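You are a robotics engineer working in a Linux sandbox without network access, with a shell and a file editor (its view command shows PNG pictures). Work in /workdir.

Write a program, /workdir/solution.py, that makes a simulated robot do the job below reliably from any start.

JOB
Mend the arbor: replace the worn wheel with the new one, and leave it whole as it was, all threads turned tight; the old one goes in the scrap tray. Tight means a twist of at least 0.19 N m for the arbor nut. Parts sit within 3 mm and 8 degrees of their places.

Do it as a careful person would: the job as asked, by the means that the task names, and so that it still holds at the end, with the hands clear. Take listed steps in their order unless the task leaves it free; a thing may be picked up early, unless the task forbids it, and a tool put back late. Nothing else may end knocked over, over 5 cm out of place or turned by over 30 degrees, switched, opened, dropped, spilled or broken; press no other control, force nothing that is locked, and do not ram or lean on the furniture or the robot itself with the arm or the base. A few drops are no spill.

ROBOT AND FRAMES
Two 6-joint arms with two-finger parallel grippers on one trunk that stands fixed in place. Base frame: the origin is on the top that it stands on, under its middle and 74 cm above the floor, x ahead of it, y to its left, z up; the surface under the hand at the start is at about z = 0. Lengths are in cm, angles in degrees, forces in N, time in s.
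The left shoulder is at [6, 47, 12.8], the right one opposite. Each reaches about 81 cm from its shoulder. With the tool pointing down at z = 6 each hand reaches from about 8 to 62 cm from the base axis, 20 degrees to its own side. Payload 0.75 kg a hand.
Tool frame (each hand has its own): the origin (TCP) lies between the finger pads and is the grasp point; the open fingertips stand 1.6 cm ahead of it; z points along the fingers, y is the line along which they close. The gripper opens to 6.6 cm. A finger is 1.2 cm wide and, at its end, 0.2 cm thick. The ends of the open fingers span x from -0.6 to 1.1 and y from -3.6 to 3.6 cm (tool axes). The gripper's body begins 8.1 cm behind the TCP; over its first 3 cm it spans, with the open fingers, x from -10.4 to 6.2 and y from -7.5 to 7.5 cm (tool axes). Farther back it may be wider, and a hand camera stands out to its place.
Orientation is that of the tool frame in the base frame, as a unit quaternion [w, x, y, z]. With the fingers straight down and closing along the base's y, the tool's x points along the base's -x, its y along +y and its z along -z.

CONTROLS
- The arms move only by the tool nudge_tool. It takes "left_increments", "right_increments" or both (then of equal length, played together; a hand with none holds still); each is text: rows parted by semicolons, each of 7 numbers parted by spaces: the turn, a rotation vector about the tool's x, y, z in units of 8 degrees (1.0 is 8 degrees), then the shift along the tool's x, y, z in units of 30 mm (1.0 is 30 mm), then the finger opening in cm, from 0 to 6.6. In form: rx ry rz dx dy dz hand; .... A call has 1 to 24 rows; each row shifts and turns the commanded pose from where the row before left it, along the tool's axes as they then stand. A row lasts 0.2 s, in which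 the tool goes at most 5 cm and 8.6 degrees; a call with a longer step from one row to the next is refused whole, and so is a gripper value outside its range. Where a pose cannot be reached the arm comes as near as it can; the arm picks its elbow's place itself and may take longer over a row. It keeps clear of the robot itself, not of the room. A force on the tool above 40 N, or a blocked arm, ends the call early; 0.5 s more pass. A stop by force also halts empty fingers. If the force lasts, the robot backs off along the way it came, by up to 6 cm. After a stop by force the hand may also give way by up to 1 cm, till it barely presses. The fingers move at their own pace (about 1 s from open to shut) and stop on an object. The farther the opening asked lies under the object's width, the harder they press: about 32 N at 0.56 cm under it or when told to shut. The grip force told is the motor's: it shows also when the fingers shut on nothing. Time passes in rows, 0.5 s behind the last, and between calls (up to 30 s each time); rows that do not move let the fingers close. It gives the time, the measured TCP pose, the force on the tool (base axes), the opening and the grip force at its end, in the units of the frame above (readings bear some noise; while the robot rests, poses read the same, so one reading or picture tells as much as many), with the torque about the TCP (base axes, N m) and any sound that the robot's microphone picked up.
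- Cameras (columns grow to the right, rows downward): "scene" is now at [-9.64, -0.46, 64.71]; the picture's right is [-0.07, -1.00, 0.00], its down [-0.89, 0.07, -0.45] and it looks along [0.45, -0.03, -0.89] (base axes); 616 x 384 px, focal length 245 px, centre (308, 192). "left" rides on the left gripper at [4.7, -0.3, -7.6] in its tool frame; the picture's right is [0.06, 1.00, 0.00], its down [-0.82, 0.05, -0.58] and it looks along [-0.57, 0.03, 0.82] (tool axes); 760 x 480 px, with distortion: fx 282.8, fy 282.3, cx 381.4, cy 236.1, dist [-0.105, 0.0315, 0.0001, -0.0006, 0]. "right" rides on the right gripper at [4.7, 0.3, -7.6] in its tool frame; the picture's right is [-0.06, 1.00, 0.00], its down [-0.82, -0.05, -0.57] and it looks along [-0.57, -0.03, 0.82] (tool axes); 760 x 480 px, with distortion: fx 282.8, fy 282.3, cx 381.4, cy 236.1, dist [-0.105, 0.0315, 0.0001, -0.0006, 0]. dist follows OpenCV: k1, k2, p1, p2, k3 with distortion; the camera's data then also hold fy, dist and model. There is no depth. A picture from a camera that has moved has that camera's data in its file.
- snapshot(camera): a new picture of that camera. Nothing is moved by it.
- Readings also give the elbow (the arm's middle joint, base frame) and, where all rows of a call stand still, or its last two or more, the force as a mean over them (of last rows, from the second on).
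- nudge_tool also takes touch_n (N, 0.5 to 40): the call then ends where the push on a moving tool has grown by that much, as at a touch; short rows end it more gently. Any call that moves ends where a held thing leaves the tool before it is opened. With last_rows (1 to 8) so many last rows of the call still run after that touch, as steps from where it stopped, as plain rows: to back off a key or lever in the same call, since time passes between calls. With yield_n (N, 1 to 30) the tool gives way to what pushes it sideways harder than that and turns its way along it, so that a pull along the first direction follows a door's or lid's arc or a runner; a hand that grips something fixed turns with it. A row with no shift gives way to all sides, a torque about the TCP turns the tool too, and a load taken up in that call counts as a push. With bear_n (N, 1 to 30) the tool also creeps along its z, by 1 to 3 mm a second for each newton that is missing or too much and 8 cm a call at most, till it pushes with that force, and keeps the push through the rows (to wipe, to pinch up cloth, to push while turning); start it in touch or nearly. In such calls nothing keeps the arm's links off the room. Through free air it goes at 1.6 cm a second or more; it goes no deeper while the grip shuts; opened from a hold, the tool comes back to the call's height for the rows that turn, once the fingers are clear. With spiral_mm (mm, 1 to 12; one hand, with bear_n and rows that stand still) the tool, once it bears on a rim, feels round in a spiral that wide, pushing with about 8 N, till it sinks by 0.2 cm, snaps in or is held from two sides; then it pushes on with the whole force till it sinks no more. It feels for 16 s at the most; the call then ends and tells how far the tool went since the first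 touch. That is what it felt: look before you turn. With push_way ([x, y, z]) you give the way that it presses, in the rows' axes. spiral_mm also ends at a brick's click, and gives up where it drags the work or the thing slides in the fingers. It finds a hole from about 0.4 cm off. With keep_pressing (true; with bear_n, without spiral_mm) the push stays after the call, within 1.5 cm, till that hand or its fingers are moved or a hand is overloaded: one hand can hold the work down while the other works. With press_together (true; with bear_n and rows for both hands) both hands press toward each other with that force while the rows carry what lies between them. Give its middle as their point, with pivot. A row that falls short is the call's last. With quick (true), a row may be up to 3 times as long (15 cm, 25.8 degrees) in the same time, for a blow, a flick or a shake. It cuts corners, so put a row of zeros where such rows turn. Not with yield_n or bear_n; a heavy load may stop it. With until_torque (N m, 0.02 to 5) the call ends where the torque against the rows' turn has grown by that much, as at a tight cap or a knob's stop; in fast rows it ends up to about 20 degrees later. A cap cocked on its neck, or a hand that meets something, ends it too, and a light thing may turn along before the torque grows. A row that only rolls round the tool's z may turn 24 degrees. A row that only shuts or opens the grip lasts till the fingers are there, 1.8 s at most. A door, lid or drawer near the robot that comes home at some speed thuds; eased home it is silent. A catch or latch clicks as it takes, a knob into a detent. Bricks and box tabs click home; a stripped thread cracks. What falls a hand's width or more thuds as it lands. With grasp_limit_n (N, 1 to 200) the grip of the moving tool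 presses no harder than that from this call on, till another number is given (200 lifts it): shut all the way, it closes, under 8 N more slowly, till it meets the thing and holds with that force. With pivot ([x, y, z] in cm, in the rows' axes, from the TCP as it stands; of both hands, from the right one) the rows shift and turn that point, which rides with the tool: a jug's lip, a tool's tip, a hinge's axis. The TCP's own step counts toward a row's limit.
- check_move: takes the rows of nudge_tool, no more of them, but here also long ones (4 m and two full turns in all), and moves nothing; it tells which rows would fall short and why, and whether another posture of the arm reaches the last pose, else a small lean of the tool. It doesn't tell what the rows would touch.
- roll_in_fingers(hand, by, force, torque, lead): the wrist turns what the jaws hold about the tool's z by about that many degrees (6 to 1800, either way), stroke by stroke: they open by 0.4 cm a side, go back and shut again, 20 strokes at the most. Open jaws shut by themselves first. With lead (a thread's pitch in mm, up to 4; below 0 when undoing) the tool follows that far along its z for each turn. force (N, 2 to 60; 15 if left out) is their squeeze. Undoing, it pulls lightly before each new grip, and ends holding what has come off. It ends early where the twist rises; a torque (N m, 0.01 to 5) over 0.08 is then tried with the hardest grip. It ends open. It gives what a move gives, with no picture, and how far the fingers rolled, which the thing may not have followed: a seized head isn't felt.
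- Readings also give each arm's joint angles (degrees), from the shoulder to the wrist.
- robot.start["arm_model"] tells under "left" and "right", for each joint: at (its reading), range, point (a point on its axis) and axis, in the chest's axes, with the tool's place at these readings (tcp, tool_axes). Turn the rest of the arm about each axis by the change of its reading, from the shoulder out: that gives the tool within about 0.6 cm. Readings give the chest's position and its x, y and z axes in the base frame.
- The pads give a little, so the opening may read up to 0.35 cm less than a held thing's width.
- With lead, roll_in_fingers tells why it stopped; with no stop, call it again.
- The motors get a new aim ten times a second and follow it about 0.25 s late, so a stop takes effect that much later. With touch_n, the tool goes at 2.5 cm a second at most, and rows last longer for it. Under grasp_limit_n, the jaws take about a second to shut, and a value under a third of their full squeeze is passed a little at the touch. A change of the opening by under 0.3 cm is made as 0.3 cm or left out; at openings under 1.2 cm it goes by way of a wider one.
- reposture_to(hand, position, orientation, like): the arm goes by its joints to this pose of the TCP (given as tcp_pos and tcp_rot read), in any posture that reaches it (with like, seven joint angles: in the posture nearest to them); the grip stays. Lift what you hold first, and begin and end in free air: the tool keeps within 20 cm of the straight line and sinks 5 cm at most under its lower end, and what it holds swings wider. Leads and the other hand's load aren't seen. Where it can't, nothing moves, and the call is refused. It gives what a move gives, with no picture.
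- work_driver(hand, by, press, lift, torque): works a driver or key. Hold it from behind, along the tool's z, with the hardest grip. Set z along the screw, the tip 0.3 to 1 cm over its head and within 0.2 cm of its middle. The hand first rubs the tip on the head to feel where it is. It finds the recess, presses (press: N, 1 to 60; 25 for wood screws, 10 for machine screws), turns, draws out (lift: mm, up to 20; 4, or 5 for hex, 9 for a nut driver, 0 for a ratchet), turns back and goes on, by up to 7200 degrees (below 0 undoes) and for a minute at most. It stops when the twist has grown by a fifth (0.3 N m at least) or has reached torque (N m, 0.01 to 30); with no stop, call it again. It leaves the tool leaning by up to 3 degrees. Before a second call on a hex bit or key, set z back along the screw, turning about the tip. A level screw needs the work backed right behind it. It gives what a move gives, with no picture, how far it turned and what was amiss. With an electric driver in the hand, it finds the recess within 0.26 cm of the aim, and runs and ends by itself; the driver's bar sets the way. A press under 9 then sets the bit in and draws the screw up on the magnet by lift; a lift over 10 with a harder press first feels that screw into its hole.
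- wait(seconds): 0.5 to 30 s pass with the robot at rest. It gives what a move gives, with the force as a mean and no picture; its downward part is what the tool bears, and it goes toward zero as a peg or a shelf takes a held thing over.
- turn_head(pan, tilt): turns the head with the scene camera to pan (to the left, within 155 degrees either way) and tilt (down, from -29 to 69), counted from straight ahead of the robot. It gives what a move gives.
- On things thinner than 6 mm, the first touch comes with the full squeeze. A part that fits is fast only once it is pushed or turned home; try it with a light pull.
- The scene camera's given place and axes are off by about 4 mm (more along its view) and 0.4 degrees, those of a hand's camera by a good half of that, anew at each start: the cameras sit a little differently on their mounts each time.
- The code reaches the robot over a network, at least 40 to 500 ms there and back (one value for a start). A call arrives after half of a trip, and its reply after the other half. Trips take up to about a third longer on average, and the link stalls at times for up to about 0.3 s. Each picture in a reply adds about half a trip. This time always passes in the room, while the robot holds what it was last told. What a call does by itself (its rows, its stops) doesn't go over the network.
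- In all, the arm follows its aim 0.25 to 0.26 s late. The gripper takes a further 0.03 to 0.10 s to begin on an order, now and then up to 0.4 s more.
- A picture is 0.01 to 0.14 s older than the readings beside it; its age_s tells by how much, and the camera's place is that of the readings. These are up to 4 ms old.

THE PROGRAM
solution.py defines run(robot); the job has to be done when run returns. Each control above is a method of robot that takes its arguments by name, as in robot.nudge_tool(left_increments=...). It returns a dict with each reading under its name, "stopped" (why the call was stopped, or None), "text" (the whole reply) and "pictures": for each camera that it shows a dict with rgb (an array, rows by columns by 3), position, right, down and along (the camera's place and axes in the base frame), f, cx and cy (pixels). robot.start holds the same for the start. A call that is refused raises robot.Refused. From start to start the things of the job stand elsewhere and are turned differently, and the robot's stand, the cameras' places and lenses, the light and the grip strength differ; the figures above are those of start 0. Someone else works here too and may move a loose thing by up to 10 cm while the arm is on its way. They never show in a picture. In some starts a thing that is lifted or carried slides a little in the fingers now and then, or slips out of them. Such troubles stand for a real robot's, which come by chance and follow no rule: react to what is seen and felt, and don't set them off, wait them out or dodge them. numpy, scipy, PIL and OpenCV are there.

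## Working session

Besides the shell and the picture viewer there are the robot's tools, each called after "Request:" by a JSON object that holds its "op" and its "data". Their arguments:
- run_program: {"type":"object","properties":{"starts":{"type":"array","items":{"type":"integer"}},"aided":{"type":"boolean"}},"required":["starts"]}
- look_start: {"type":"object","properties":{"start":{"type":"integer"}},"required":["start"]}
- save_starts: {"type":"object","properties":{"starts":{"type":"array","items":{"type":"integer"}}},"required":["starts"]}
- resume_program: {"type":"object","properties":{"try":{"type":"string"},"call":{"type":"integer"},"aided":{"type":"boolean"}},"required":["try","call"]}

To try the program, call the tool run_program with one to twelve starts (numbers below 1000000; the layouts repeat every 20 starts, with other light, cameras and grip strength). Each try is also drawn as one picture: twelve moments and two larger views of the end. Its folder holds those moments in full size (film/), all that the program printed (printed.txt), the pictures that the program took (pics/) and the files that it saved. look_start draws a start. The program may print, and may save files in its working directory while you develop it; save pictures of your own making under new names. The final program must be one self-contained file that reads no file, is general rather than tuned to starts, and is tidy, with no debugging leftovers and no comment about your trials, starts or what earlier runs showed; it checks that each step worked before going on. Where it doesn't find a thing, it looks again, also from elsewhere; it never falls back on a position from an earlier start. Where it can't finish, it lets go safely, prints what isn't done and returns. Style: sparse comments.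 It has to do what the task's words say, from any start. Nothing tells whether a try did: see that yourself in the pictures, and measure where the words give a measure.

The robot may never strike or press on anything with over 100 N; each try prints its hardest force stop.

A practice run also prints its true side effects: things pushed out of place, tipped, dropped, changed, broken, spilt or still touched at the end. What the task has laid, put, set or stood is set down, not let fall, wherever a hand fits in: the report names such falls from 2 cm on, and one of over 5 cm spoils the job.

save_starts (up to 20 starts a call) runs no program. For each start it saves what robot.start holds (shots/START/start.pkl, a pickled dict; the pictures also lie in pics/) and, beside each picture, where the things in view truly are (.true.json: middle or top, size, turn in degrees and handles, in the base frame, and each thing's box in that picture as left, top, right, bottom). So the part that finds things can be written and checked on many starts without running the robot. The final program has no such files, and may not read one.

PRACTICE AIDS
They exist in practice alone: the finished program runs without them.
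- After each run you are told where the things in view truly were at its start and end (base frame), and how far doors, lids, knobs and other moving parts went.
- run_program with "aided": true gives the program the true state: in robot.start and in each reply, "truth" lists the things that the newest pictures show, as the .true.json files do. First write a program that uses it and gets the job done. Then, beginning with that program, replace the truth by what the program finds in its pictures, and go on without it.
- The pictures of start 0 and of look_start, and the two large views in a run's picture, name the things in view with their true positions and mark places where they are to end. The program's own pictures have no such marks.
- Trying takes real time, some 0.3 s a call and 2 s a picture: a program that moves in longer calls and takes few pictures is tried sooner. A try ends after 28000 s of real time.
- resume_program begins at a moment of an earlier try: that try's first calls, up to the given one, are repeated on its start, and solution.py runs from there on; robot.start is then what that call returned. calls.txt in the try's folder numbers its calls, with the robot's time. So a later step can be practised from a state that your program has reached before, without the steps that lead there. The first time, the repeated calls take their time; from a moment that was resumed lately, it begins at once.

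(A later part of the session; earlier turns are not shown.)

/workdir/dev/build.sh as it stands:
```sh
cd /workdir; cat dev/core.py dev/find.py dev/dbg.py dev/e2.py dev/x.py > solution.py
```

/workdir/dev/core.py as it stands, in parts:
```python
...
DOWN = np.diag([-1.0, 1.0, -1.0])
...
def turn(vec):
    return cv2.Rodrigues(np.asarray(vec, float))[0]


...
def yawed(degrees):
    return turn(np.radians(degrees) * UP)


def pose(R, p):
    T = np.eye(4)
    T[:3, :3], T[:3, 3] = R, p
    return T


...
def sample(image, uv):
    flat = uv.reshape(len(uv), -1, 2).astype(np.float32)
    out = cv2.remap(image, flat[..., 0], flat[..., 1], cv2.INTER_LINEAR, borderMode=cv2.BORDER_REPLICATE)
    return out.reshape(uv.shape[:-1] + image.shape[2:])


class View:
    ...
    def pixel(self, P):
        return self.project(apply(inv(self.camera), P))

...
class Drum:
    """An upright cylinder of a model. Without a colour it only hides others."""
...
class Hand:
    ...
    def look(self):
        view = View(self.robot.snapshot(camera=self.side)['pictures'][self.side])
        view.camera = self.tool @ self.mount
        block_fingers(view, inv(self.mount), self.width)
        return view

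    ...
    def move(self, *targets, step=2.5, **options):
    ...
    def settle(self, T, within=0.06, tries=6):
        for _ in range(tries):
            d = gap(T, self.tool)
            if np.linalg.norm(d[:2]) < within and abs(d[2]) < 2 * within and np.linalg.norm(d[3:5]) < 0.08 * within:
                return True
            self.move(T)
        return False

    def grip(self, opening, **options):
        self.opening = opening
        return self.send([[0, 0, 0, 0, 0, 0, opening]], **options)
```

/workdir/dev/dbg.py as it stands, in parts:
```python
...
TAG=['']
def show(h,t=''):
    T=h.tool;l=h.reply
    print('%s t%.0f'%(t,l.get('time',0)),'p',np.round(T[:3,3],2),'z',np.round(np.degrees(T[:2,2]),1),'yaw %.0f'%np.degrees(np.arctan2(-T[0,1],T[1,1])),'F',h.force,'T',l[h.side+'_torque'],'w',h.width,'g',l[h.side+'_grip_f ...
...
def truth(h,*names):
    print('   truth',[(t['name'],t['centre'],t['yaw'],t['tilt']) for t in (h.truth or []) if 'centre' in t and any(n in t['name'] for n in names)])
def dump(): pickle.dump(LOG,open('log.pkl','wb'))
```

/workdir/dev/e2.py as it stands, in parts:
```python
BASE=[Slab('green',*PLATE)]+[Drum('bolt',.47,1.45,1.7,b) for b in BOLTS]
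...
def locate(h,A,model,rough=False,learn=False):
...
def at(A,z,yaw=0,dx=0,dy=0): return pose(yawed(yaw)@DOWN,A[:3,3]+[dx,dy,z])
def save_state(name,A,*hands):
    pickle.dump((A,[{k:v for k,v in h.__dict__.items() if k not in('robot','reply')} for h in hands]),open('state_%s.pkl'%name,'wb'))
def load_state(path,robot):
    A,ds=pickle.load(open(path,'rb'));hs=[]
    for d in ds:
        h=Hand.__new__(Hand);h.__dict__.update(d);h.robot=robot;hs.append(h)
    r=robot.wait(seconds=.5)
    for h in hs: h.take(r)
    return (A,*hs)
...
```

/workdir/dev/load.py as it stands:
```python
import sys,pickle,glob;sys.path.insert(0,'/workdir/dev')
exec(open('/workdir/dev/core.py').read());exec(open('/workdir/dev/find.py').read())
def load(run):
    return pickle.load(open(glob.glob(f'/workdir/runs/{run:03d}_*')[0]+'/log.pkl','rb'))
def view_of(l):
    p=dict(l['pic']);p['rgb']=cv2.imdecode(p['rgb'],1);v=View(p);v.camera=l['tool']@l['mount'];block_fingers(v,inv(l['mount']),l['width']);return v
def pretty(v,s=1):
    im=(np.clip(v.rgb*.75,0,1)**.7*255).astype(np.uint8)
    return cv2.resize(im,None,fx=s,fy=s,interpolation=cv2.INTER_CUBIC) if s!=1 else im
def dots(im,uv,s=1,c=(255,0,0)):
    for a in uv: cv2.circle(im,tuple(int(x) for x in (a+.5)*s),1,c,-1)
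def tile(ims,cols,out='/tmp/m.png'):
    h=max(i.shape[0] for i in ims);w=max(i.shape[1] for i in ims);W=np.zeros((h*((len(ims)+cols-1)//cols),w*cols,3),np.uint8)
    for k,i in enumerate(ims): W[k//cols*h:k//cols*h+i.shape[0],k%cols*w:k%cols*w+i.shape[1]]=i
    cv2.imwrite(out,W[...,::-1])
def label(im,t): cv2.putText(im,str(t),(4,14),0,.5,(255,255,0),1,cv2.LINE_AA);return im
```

```bash
cut -c1-150 /workdir/runs/010_start0/printed.txt | grep -v '>> $'
```

```text
 roll t67 p [22.54 10.35 12.01] z [-0.3  0.2] yaw 90 F [ 1.7 -4.6 -1.5] T [0.0, 0.24, -0.02] w 3.56 g 25.5 stop: None | 
 pull t68 p [22.55 10.35 12.02] z [-0.3  0.2] yaw 90 F [  0.9  -3.6 -10.8] T [-0.28, 0.0, -0.05] w 3.56 g 24.6 stop: None | 
 roll t83 p [22.56 10.33 12.19] z [-0.1 -0.2] yaw 90 F [ 0.5 -3.4 -1.5] T [0.1, 0.1, 0.0] w 3.56 g 24.7 stop: None | 
 pull t84 p [22.56 10.33 12.19] z [-0.1  0. ] yaw 90 F [ -0.2  -1.2 -16.1] T [-0.16, -0.2, -0.08] w 3.56 g 24.6 stop: None | 
   truth [('arbor nut', [22.0, 10.0, 11.1], -91.0, 0)]
 roll t99 p [22.56 10.36 12.3 ] z [0.2 0.1] yaw 89 F [ 0.4 -1.6 -2.7] T [-0.13, -0.03, -0.07] w 3.56 g 24.5 stop: None | 
 pull t100 p [22.56 10.37 12.3 ] z [0.2 0.1] yaw 90 F [  1.2  -3.4 -12.4] T [-0.21, -0.11, -0.08] w 3.56 g 24.3 stop: None | 
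 roll t116 p [22.57 10.44 12.48] z [-0.1 -0.2] yaw 89 F [-1.6  3.8 -0.9] T [-0.16, -0.27, -0.08] w 3.56 g 25.1 stop: None | 
 pull t117 p [22.58 10.45 12.52] z [-0.2 -0.2] yaw 89 F [ -1.8   3.3 -11.8] T [-0.09, -0.29, -0.12] w 3.56 g 25.0 stop: None | 
   truth [('arbor nut', [22.0, 10.0, 11.3], -91.0, 0)]
 roll t132 p [22.58 10.38 12.3 ] z [ 0.1 -0. ] yaw 89 F [-0.8 -0.1 -5. ] T [-0.16, -0.05, -0.08] w 3.56 g 24.3 stop: None | 
 pull t132 p [22.57 10.4  12.4 ] z [-0.1  0.1] yaw 89 F [  0.8  -0.5 -16.5] T [-0.17, -0.06, -0.05] w 3.56 g 24.8 stop: None | 
 roll t147 p [22.54 10.41 12.64] z [ 0.3 -0.1] yaw 89 F [ 0.4 -2.1  1.2] T [-0.15, 0.19, -0.07] w 3.56 g 25.3 stop: None | 
 pull t148 p [22.55 10.41 12.65] z [0.4 0. ] yaw 90 F [ -0.6  -1.3 -10.7] T [-0.22, -0.06, -0.06] w 3.56 g 25.5 stop: None | 
   truth [('arbor nut', [22.0, 10.0, 11.4], -91.0, 0)]
 roll t163 p [22.56 10.46 12.7 ] z [0.1 0.4] yaw 90 F [ 0.9 -3.7 -0.2] T [0.09, 0.24, -0.05] w 3.56 g 24.4 stop: None | 
 pull t164 p [22.57 10.46 12.69] z [0.1 0.4] yaw 90 F [ 0.9 -3.3 -5.3] T [-0.09, 0.01, -0.09] w 3.56 g 24.0 stop: None | 
 roll t179 p [22.57 10.33 12.63] z [ 0.2 -0.2] yaw 90 F [  1.3  -1.4 -11.4] T [-0.12, -0.04, -0.07] w 3.56 g 24.9 stop: None | 
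 pull t180 p [22.56 10.39 12.81] z [0.2 0.2] yaw 90 F [  0.7   0.5 -16.5] T [-0.15, -0.1, -0.07] w 3.59 g 25.8 stop: None | 
   truth [('arbor nut', [22.0, 10.0, 11.6], -91.0, 0)]
 roll t195 p [22.57 10.32 12.78] z [ 0.2 -0.1] yaw 89 F [ 1.7 -3.5 -0.3] T [0.09, 0.22, -0.02] w 3.56 g 24.6 stop: None | 
 pull t196 p [22.56 10.35 12.87] z [0.1 0.1] yaw 89 F [  1.2  -0.6 -11. ] T [-0.18, -0.12, -0.07] w 3.56 g 24.6 stop: None | 
 roll t210 p [22.57 10.46 13.06] z [ 0.1 -0.2] yaw 90 F [ 0.3 -4.3  5.7] T [0.2, 0.0, -0.08] w 3.56 g 24.8 stop: None | 
 pull t211 p [22.58 10.46 13.06] z [ 0.  -0.2] yaw 90 F [-2.   0.6 -2.9] T [-0.18, -0.23, -0.07] w 3.56 g 24.6 stop: None | 
   truth [('arbor nut', [22.0, 10.0, 11.8], -90.0, 0)]
 roll t226 p [22.57 10.53 13.07] z [-0.3  0.5] yaw 90 F [ 2.4 -8.3 -0.1] T [0.02, 0.17, 0.01] w 3.56 g 23.7 stop: None | 
 pull t227 p [22.57 10.53 13.07] z [-0.3  0.5] yaw 90 F [ 2.5 -5.7 -1.7] T [-0.24, 0.03, 0.0] w 3.56 g 24.4 stop: None | 
 roll t242 p [22.59 10.43 13.16] z [-0.1  0.1] yaw 90 F [ 1.1 -1.9 -0.9] T [-0.27, -0.03, -0.1] w 3.56 g 25.3 stop: None | 
 pull t243 p [22.59 10.45 13.21] z [-0.1  0.1] yaw 90 F [  0.    0.  -14.5] T [-0.12, -0.16, -0.06] w 3.56 g 25.1 stop: None | 
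   truth [('arbor nut', [22.0, 10.0, 12.0], -90.0, 0)]
 roll t257 p [22.62 10.44 13.28] z [-0.2  0. ] yaw 90 F [ 0.5 -3.1  0.1] T [-0.03, -0.09, -0.01] w 3.56 g 23.0 stop: None | 
 pull t258 p [22.59 10.5  13.37] z [-0.3  0.3] yaw 90 F [ 0.5 -3.4 -3.8] T [-0.12, -0.09, 0.0] w 3.56 g 22.6 stop: None | 
 roll t273 p [22.59 10.45 13.4 ] z [-0.1  0.5] yaw 90 F [ 0.6 -3.  -0.8] T [-0.11, -0.08, -0.02] w 3.56 g 24.6 stop: None | 
 pull t274 p [22.56 10.53 13.46] z [-0.1  0.8] yaw 90 F [ 0.9 -2.7 -4.8] T [-0.2, -0.04, -0.04] w 3.56 g 24.5 stop: None | 
   truth [('arbor nut', [22.0, 10.0, 12.1], -90.0, 1)]
 roll t288 p [22.59 10.37 13.49] z [0.2 0.2] yaw 90 F [ 2.6 -6.8  0.2] T [0.14, 0.01, 0.0] w 3.56 g 24.1 stop: None | 
 pull t289 p [22.58 10.38 13.64] z [0.  0.3] yaw 90 F [ 1.4 -5.2 -6.4] T [-0.17, -0.12, -0.04] w 3.56 g 23.7 stop: None | 
 roll t306 p [22.59 10.34 13.59] z [-0.1 -0.1] yaw 90 F [ 1.2 -2.8 -4. ] T [0.02, -0.01, -0.04] w 3.56 g 22.9 stop: None | 
 pull t307 p [22.62 10.36 13.83] z [-0.2  0.1] yaw 90 F [ 1.4 -1.6 -4.7] T [-0.15, -0.08, -0.03] w 3.56 g 22.8 stop: None | 
   truth [('arbor nut', [22.0, 10.0, 12.5], -89.0, 1)]
 roll t322 p [22.59 10.47 13.71] z [-0.3  0.3] yaw 90 F [-0.7  0.8 -0.9] T [-0.19, -0.04, -0.03] w 3.56 g 25.0 stop: None | 
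 pull t323 p [22.59 10.53 13.89] z [-0.5  0.6] yaw 90 F [-0.3 -0.9 -5.4] T [-0.18, -0.09, -0.03] w 3.56 g 24.7 stop: None | 
 roll t341 p [22.6  10.43 13.84] z [-0.1  0.1] yaw 90 F [ 0.2 -1.2  0.1] T [-0.19, -0.06, -0.06] w 3.56 g 24.1 stop: None | 
 pull t342 p [22.59 10.44 14.06] z [-0.2  0.4] yaw 90 F [ 0.7 -2.1 -6.2] T [-0.2, -0.06, 0.01] w 3.56 g 24.6 stop: None | 
   truth [('arbor nut', [22.0, 10.1, 12.3], -89.0, 2)]
 roll t358 p [22.62 10.32 13.81] z [ 0.1 -0.1] yaw 90 F [ 0.8 -4.5  0. ] T [-0.02, 0.03, -0.03] w 3.56 g 23.4 stop: None | 
 pull t358 p [22.64 10.33 14.11] z [-0.1  0.1] yaw 90 F [-0.2 -1.1 -4. ] T [-0.11, -0.07, -0.08] w 3.56 g 24.6 stop: None | 
 pull t359 p [22.63 10.33 14.45] z [-0.1  0.1] yaw 90 F [ 1.4 -2.6 -6.3] T [-0.19, -0.03, -0.04] w 3.56 g 24.2 stop: None | 
   truth [('arbor nut', [22.0, 10.1, 12.7], 91.0, 1)]
```

```bash
cd /workdir; tail -1 runs/010_start0/calls.txt; cat > dev/x.py <<'E'
def park(L,A,dx,dy,zt,op,name):
    L.move(at(A,17.5),at(A,17.5,0,dx,dy),at(A,zt+1.2,0,dx,dy));L.look();truth(L,name)
    L.move(at(A,zt-.8,0,dx,dy),step=.2,touch_n=4);show(L,'touch')
    L.grip(op);L.move(at(A,6,0,dx,dy),step=1.5);L.move(at(A,10,0,dx,dy));L.look();truth(L,name)
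    L.move(at(A,17.5,0,dx,dy),at(A,17.5))
def run(robot):
    A,L,R=load_state('/workdir/runs/010_start0/state_c.pkl',robot)
    L.move(at(A,17,90));L.move(at(A,17,0));L.look();R.look();truth(L,'nut')
    park(L,A,0,22,1.8,5.2,'nut')
    stack=[('flange',2,9.1,10.1,10.9,5.4,(7,16)),('blue',2.9,7.8,9.1,9.55,6.6,(8,24)),('spacer',1.8,6,7.8,7.9,5.2,(-7,22)),('worn',2.9,4.4,6,6.15,6.6,(-1,29))]
    for i,(name,r,lo,hi,z,op,spot) in enumerate(stack):
        M=BASE+[Drum(None,s[1],s[2],s[3]) for s in stack[i:]]+[Drum(None,.8,3,13)]
        L.opening=op;TAG[0]=name
        locate(L,A,M);L.move(at(A,hi+3));L.settle(at(A,hi+3));locate(L,A,M)
        L.move(at(A,z),step=.6);L.settle(at(A,z));show(L,name);L.grip(0,grasp_limit_n=20);show(L,'grip');L.look();R.look()
        print(L.move(at(A,16.5),step=.6,touch_n=15));show(L,'up');L.look();R.look();truth(R,name)
        park(L,A,*spot,z-lo,op,name)
    M=BASE+[Drum(None,2,3.4,4.4),Drum(None,.8,3,13)]
    TAG[0]='bare';locate(L,A,M)
    L.move(at(A,12));locate(L,A,M);L.move(at(A,17.5),at(A,17.5,0,-3,5));locate(L,A,M)
    R.move(pose(turn(np.radians([50,0,0]))@yawed(90)@DOWN,A[:3,3]+[0,-7,8]));R.look()
    R.move(pose(turn(np.radians([40,0,0]))@yawed(90)@DOWN,A[:3,3]+[0,-16,9]))
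    save_state('d',A,L,R)
    dump()
E
sh dev/build.sh
```

```text
220 359.3 s snapshot
```

Request:
{"op": "resume_program", "data": {"try": "010_start0", "call": 220, "aided": true}}

```text
start 0: the program ran to its end; ended at 497 s after 122 calls; force stops 0; side effects: none; picture: runs/011_start0/film.png
truly, at the start (base frame, cm): new wheel middle [9.7, 16.3, 0.8], turned 22.0 degrees; blue wheel middle [22.0, 10.0, 8.5], turned -90.0 degrees; arbor flange middle [22.0, 10.0, 9.6], turned -90.0 degrees; arbor nut middle [22.0, 10.0, 10.9], turned -90.0 degrees; thread cap middle [22.0, 10.0, 12.7], turned -90.0 degrees; worn wheel middle [22.0, 10.0, 5.2], turned -90.0 degrees; scrap tray top [22.0, -10.0, 0.4], turned -90.0 degrees; scrap tray middle [22.0, -10.0, 1.4], turned -90.0 degrees; leaflet middle [54.9, 2.7, 13.3], turned -80.0 degrees
truly, at the end (base frame, cm): arbor flange middle [22.0, 10.0, 3.9], turned -90.0 degrees; new wheel middle [9.7, 16.3, 0.8], turned 22.0 degrees; wheel spacer middle [15.2, 31.6, 0.9], turned -91.0 degrees; blue wheel middle [29.9, 33.5, 0.7], turned -91.0 degrees; arbor flange middle [29.1, 25.9, 0.5], turned -89.0 degrees; arbor nut middle [22.3, 31.6, 0.8], turned 2.0 degrees; thread cap middle [21.8, 26.0, 0.8], turned -90.0 degrees; worn wheel middle [20.7, 38.4, 0.8], turned -89.0 degrees; scrap tray top [22.0, -10.0, 0.4], turned -90.0 degrees; scrap tray middle [22.0, -10.0, 1.4], turned -90.0 degrees; leaflet middle [54.9, 2.7, 13.3], turned -80.0 degrees
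08, 0.0] w 5.73 g 19.2 stop: None | 
   truth [('blue wheel', [21.7, 10.2, 15.1], -92.0, 1)]
   truth [('blue wheel', [30.0, 33.5, 2.0], -90.0, 2)]
touch t423 p [30.38 34.09  1.91] z [ 0.  -0.6] yaw -0 F [-1.5  0.9 -1.7] T [-0.12, -0.13, 0.01] w 5.73 g 17.6 stop: stopped in row 8 (left hand): the force on the tool changed by as much as was asked; the commanded pose now lies on the row's line, as far along as the tool got | 
   truth [('blue wheel', [29.9, 33.5, 0.7], -91.0, 0)]
  loc 0.94 151 [-0.13  0.09  0.  ] [-0.25 -0.21 -0.09]
  loc 0.81 93 [ 0.08 -0.02  0.04] [ 0.07 -0.35  0.01]
spacer t440 p [22.62 10.42  7.88] z [-0.   0.2] yaw -0 F [ 2.8 -4.7 -0.5] T [-0.17, -0.02, -0.02] w 5.11 g 0.1 stop: None | 
grip t442 p [22.54 10.43  7.86] z [-0.   0.2] yaw -0 F [ 2.7 -8.7  1. ] T [0.17, 0.23, 0.03] w 3.54 g 18.3 stop: None | 
None
up t447 p [22.64 10.46 16.19] z [-0.2  0.4] yaw -0 F [-0.2 -2.5 -5.4] T [-0.13, -0.11, -0.03] w 3.54 g 17.9 stop: None | 
   truth [('wheel spacer', [22.0, 10.0, 15.2], -91.0, 0)]
   truth [('wheel spacer', [15.1, 31.6, 2.1], -90.0, 1)]
touch t453 p [15.7  32.05  1.96] z [ 0.2 -0.9] yaw -0 F [ 1.4 -2.1 -1.4] T [-0.15, -0.05, 0.0] w 3.54 g 18.4 stop: stopped in row 8 (left hand): the force on the tool changed by as much as was asked; the commanded pose now lies on the row's line, as far along as the tool got | 
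   truth [('wheel spacer', [15.2, 31.6, 0.9], -91.0, 0)]
  loc 0.94 143 [ 0.02 -0.01 -0.04] [-0.06  0.42 -0.01]
  loc 0.74 93 [ 0.03  0.03 -0.  ] [ 0.23 -0.38  0.24]
worn t470 p [22.63 10.39  6.23] z [-0.  0.] yaw -0 F [-1.4  4.3 -0.7] T [-0.18, 0.02, -0.01] w 6.55 g 0.2 stop: None | 
grip t471 p [22.72 10.41  6.23] z [0.2 0.2] yaw -0 F [-1.4  3.9  0.2] T [-0.15, 0.01, 0.0] w 5.75 g 19.1 stop: None | 
None
up t476 p [22.6  10.42 16.32] z [-0.5  0.4] yaw 0 F [ 1.7 -3.3 -3.8] T [0.06, -0.05, -0.02] w 5.75 g 18.4 stop: None | 
   truth [('worn wheel', [21.8, 10.0, 15.4], -90.0, 1)]
   truth [('worn wheel', [20.7, 38.4, 1.9], -90.0, 2)]
touch t483 p [21.21 39.11  2.03] z [-0.6 -0.8] yaw -0 F [-0.7  1.2 -1.8] T [-0.12, -0.17, 0.04] w 5.75 g 18.4 stop: stopped in row 7 (left hand): the force on the tool changed by as much as was asked; the commanded pose now lies on the row's line, as far along as the tool got | 
   truth [('worn wheel', [20.7, 38.4, 0.8], -89.0, 0)]
  loc 0.94 151 [-0.02 -0.04  0.  ] [-0.09  0.24 -0.31]
  loc 0.79 109 [ 0.08  0.08 -0.01] [-0.29  0.05  0.09]
  loc 0.93 125 [-0.45 -0.13 -0.03] [ 0.53 -0.94  0.14]
```

```bash
cut -c1-150 /workdir/runs/011_start0/printed.txt | grep -v '>> $' | head -40
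```

```text
   truth [('arbor nut', [22.1, 10.1, 15.5], 1.0, 1)]
   truth [('arbor nut', [22.2, 31.7, 1.2], 2.0, 1)]
touch t371 p [22.61 32.16  2.58] z [ 0.  -0.6] yaw 0 F [ 3.3 -3.4 -2.2] T [-0.09, -0.14, -0.06] w 3.56 g 24.3 stop: stopped in row 5 (left hand): the 
   truth [('arbor nut', [22.3, 31.6, 0.8], 2.0, 0)]
  loc 0.96 138 [ 0.03 -0.06  0.02] [ 0.14  0.31 -0.16]
  loc 0.91 104 [ 0.06  0.18 -0.01] [-0.68 -0.02  0.21]
flange t386 p [22.58 10.4  10.96] z [ 0.2 -0.2] yaw -0 F [-2.1  7.2 -0.7] T [-0.21, 0.0, 0.01] w 5.47 g 0.5 stop: None | 
grip t387 p [22.59 10.4  10.96] z [0.3 0. ] yaw -0 F [-0.5  3.8  1. ] T [0.17, 0.11, 0.04] w 3.93 g 18.1 stop: None | 
None
up t391 p [22.58 10.47 16.14] z [-0.3  0.1] yaw -0 F [ 1.1 -1.7 -4. ] T [-0.13, -0.14, -0.02] w 3.93 g 18.1 stop: None | 
   truth [('arbor flange', [22.0, 10.0, 3.9], -90.0, 0), ('arbor flange', [21.9, 9.9, 14.8], -90.0, 1)]
   truth [('arbor flange', [22.0, 10.0, 3.9], -90.0, 0), ('arbor flange', [29.1, 25.8, 1.9], -89.0, 1)]
touch t397 p [29.51 26.43  1.63] z [-0.1 -0.1] yaw 0 F [-1.7  2.2  0.2] T [-0.15, -0.21, -0.02] w 3.93 g 17.9 stop: stopped in row 10 (left hand): the
   truth [('arbor flange', [22.0, 10.0, 3.9], -90.0, 0), ('arbor flange', [29.1, 25.9, 0.5], -89.0, 0)]
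  loc 0.96 144 [-0.26 -0.11 -0.01] [ 0.4  -0.58 -0.22]
  loc 0.79 98 [ 0.23 -0.06 -0.  ] [0.25 0.82 0.2 ]
blue t411 p [22.59 10.4   9.48] z [0.1 0. ] yaw 0 F [-2.4  6.8 -0.3] T [0.04, 0.04, 0.0] w 6.6 g 0.1 stop: None | 
grip t412 p [22.72 10.3   9.5 ] z [-0.1 -0.1] yaw 0 F [-1.8  5.2 -0.4] T [0.03, 0.04, 0.01] w 5.73 g 18.3 stop: None | 
None
up t416 p [22.45 10.52 16.08] z [0.1 0.6] yaw -1 F [ 0.8 -1.7 -3.8] T [-0.18, -0.08, 0.0] w 5.73 g 19.2 stop: None | 
   truth [('blue wheel', [21.7, 10.2, 15.1], -92.0, 1)]
   truth [('blue wheel', [30.0, 33.5, 2.0], -90.0, 2)]
touch t423 p [30.38 34.09  1.91] z [ 0.  -0.6] yaw -0 F [-1.5  0.9 -1.7] T [-0.12, -0.13, 0.01] w 5.73 g 17.6 stop: stopped in row 8 (left hand): the 
   truth [('blue wheel', [29.9, 33.5, 0.7], -91.0, 0)]
  loc 0.94 151 [-0.13  0.09  0.  ] [-0.25 -0.21 -0.09]
  loc 0.81 93 [ 0.08 -0.02  0.04] [ 0.07 -0.35  0.01]
spacer t440 p [22.62 10.42  7.88] z [-0.   0.2] yaw -0 F [ 2.8 -4.7 -0.5] T [-0.17, -0.02, -0.02] w 5.11 g 0.1 stop: None | 
grip t442 p [22.54 10.43  7.86] z [-0.   0.2] yaw -0 F [ 2.7 -8.7  1. ] T [0.17, 0.23, 0.03] w 3.54 g 18.3 stop: None | 
None
up t447 p [22.64 10.46 16.19] z [-0.2  0.4] yaw -0 F [-0.2 -2.5 -5.4] T [-0.13, -0.11, -0.03] w 3.54 g 17.9 stop: None | 
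   truth [('wheel spacer', [22.0, 10.0, 15.2], -91.0, 0)]
   truth [('wheel spacer', [15.1, 31.6, 2.1], -90.0, 1)]
touch t453 p [15.7  32.05  1.96] z [ 0.2 -0.9] yaw -0 F [ 1.4 -2.1 -1.4] T [-0.15, -0.05, 0.0] w 3.54 g 18.4 stop: stopped in row 8 (left hand): the f
   truth [('wheel spacer', [15.2, 31.6, 0.9], -91.0, 0)]
  loc 0.94 143 [ 0.02 -0.01 -0.04] [-0.06  0.42 -0.01]
  loc 0.74 93 [ 0.03  0.03 -0.  ] [ 0.23 -0.38  0.24]
worn t470 p [22.63 10.39  6.23] z [-0.  0.] yaw -0 F [-1.4  4.3 -0.7] T [-0.18, 0.02, -0.01] w 6.55 g 0.2 stop: None | 
grip t471 p [22.72 10.41  6.23] z [0.2 0.2] yaw -0 F [-1.4  3.9  0.2] T [-0.15, 0.01, 0.0] w 5.75 g 19.1 stop: None | 
None
up t476 p [22.6  10.42 16.32] z [-0.5  0.4] yaw 0 F [ 1.7 -3.3 -3.8] T [0.06, -0.05, -0.02] w 5.75 g 18.4 stop: None | 
```

```bash
cd /workdir; cat > /tmp/v.py <<'E'
exec(open('/workdir/dev/load.py').read())
L=load(11)
print([(i,l['side'][0],l['tag']) for i,l in enumerate(L)])
n=len(L)
ims=[label(pretty(view_of(L[i])),i) for i in (0,n-4,n-3,n-2)]
v=view_of(L[-1]);im=pretty(v,2);ims.append(im[440:920,380:1140]);ims.append(pretty(v))
tile(ims,2)
E
python3 /tmp/v.py
```

```text
[(0, 'l', ''), (1, 'r', ''), (2, 'l', ''), (3, 'l', ''), (4, 'l', 'flange'), (5, 'l', 'flange'), (6, 'l', 'flange'), (7, 'r', 'flange'), (8, 'l', 'flange'), (9, 'r', 'flange'), (10, 'l', 'flange'), (11, 'l', 'flange'), (12, 'l', 'blue'), (13, 'l', 'blue'), (14, 'l', 'blue'), (15, 'r', 'blue'), (16, 'l', 'blue'), (17, 'r', 'blue'), (18, 'l', 'blue'), (19, 'l', 'blue'), (20, 'l', 'spacer'), (21, 'l', 'spacer'), (22, 'l', 'spacer'), (23, 'r', 'spacer'), (24, 'l', 'spacer'), (25, 'r', 'spacer'), (26, 'l', 'spacer'), (27, 'l', 'spacer'), (28, 'l', 'worn'), (29, 'l', 'worn'), (30, 'l', 'worn'), (31, 'r', 'worn'), (32, 'l', 'worn'), (33, 'r',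 'worn'), (34, 'l', 'worn'), (35, 'l', 'worn'), (36, 'l', 'bare'), (37, 'l', 'bare'), (38, 'l', 'bare'), (39, 'r', 'bare')]
```

View /tmp/m.png

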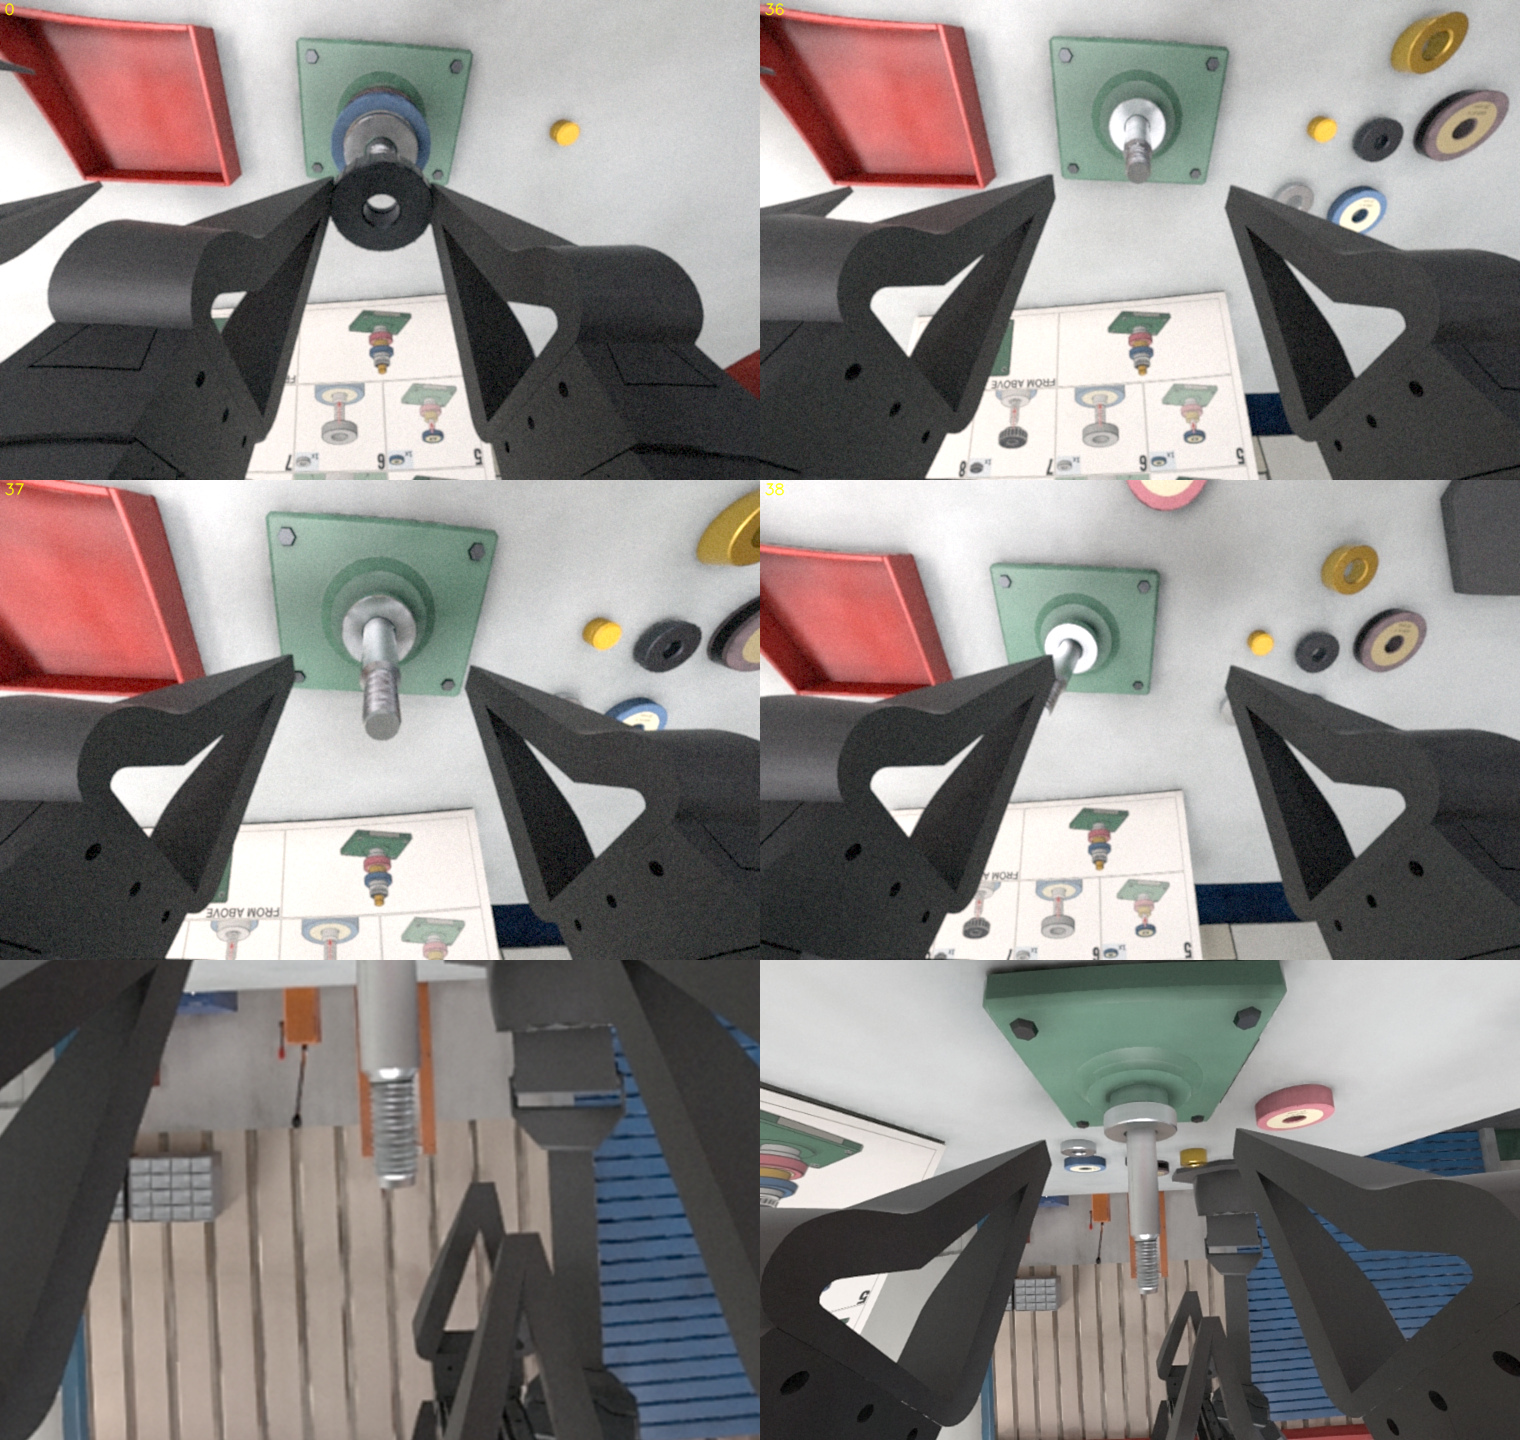

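```bash
cd /workdir; cat > /tmp/v.py <<'E'
exec(open('/workdir/dev/load.py').read())
L=load(11)
ims=[label(pretty(view_of(L[i]))[20:340,200:570],i) for i in (0,2,3,4,6,8,10,11,14,16,18,19,22,24,26,27,30,32,34,35)]
tile(ims,4)
E
python3 /tmp/v.py
```

```text
(no output)
```

View /tmp/m.png

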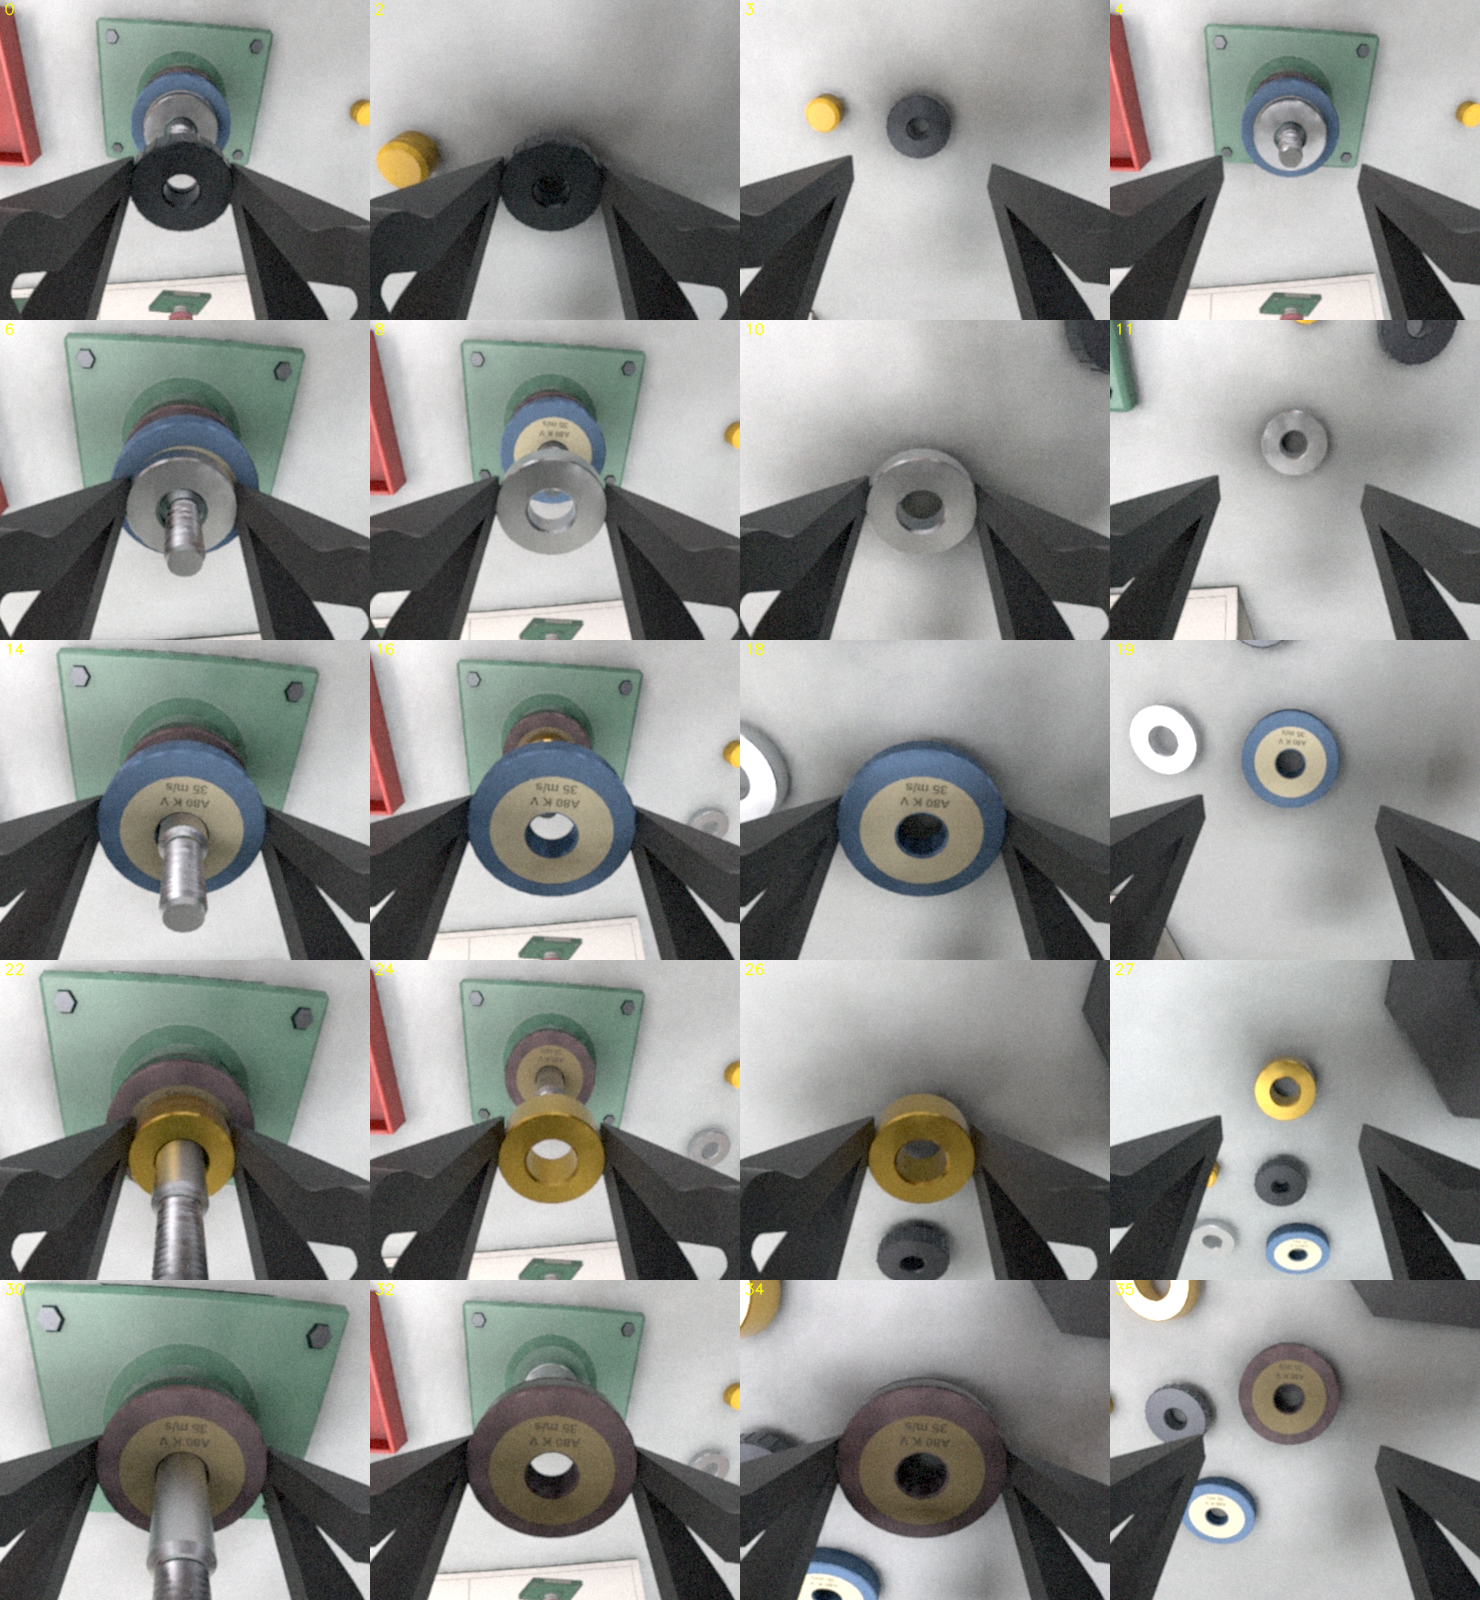

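```bash
cd /workdir; cat > /tmp/v.py <<'E'
exec(open('/workdir/dev/load.py').read())
L=load(11);L7=load(7);L6=load(6)
A=L[4]['A']
ims=[]
def rect(l,z,name):
    v=view_of(l)
    if 'camera' in l: v.camera=l['camera']
    g=np.arange(-3.4,3.4,.02)
    P=np.stack(np.meshgrid(g,g,[z],indexing='ij'),-1)[:,:,0]+A[:3,3]
    im=sample(v.rgb,v.pixel(P));im=(np.clip(im*.9,0,1)**.55*255).astype(np.uint8)
    im=np.ascontiguousarray(im)
    for r in (0.5,1,1.5,2,2.5,3):
        for a in range(0,360,30):
            cv2.circle(im,(int(170+r*50*np.cos(np.radians(a))),int(170+r*50*np.sin(np.radians(a)))),1,(255,0,0),-1)
    ims.append(label(im,name))
rect(L6[5],13.5,'cap13.5');rect(L6[6],13.5,'cap');rect(L7[5],11.7,'nut');rect(L7[6],11.7,'nut')
rect(L[5],10.1,'fl');rect(L[6],10.1,'fl');rect(L[13],9.1,'blue');rect(L[14],9.1,'blue')
rect(L[21],7.8,'sp');rect(L[22],7.8,'sp');rect(L[29],6,'worn');rect(L[30],6,'worn')
rect(L[37],13,'shaft13');rect(L[37],4.4,'inner');rect(L[36],13,'shaft13');rect(L7[6],13,'shaft')
tile(ims,4)
E
python3 /tmp/v.py
```

```text
(no output)
```

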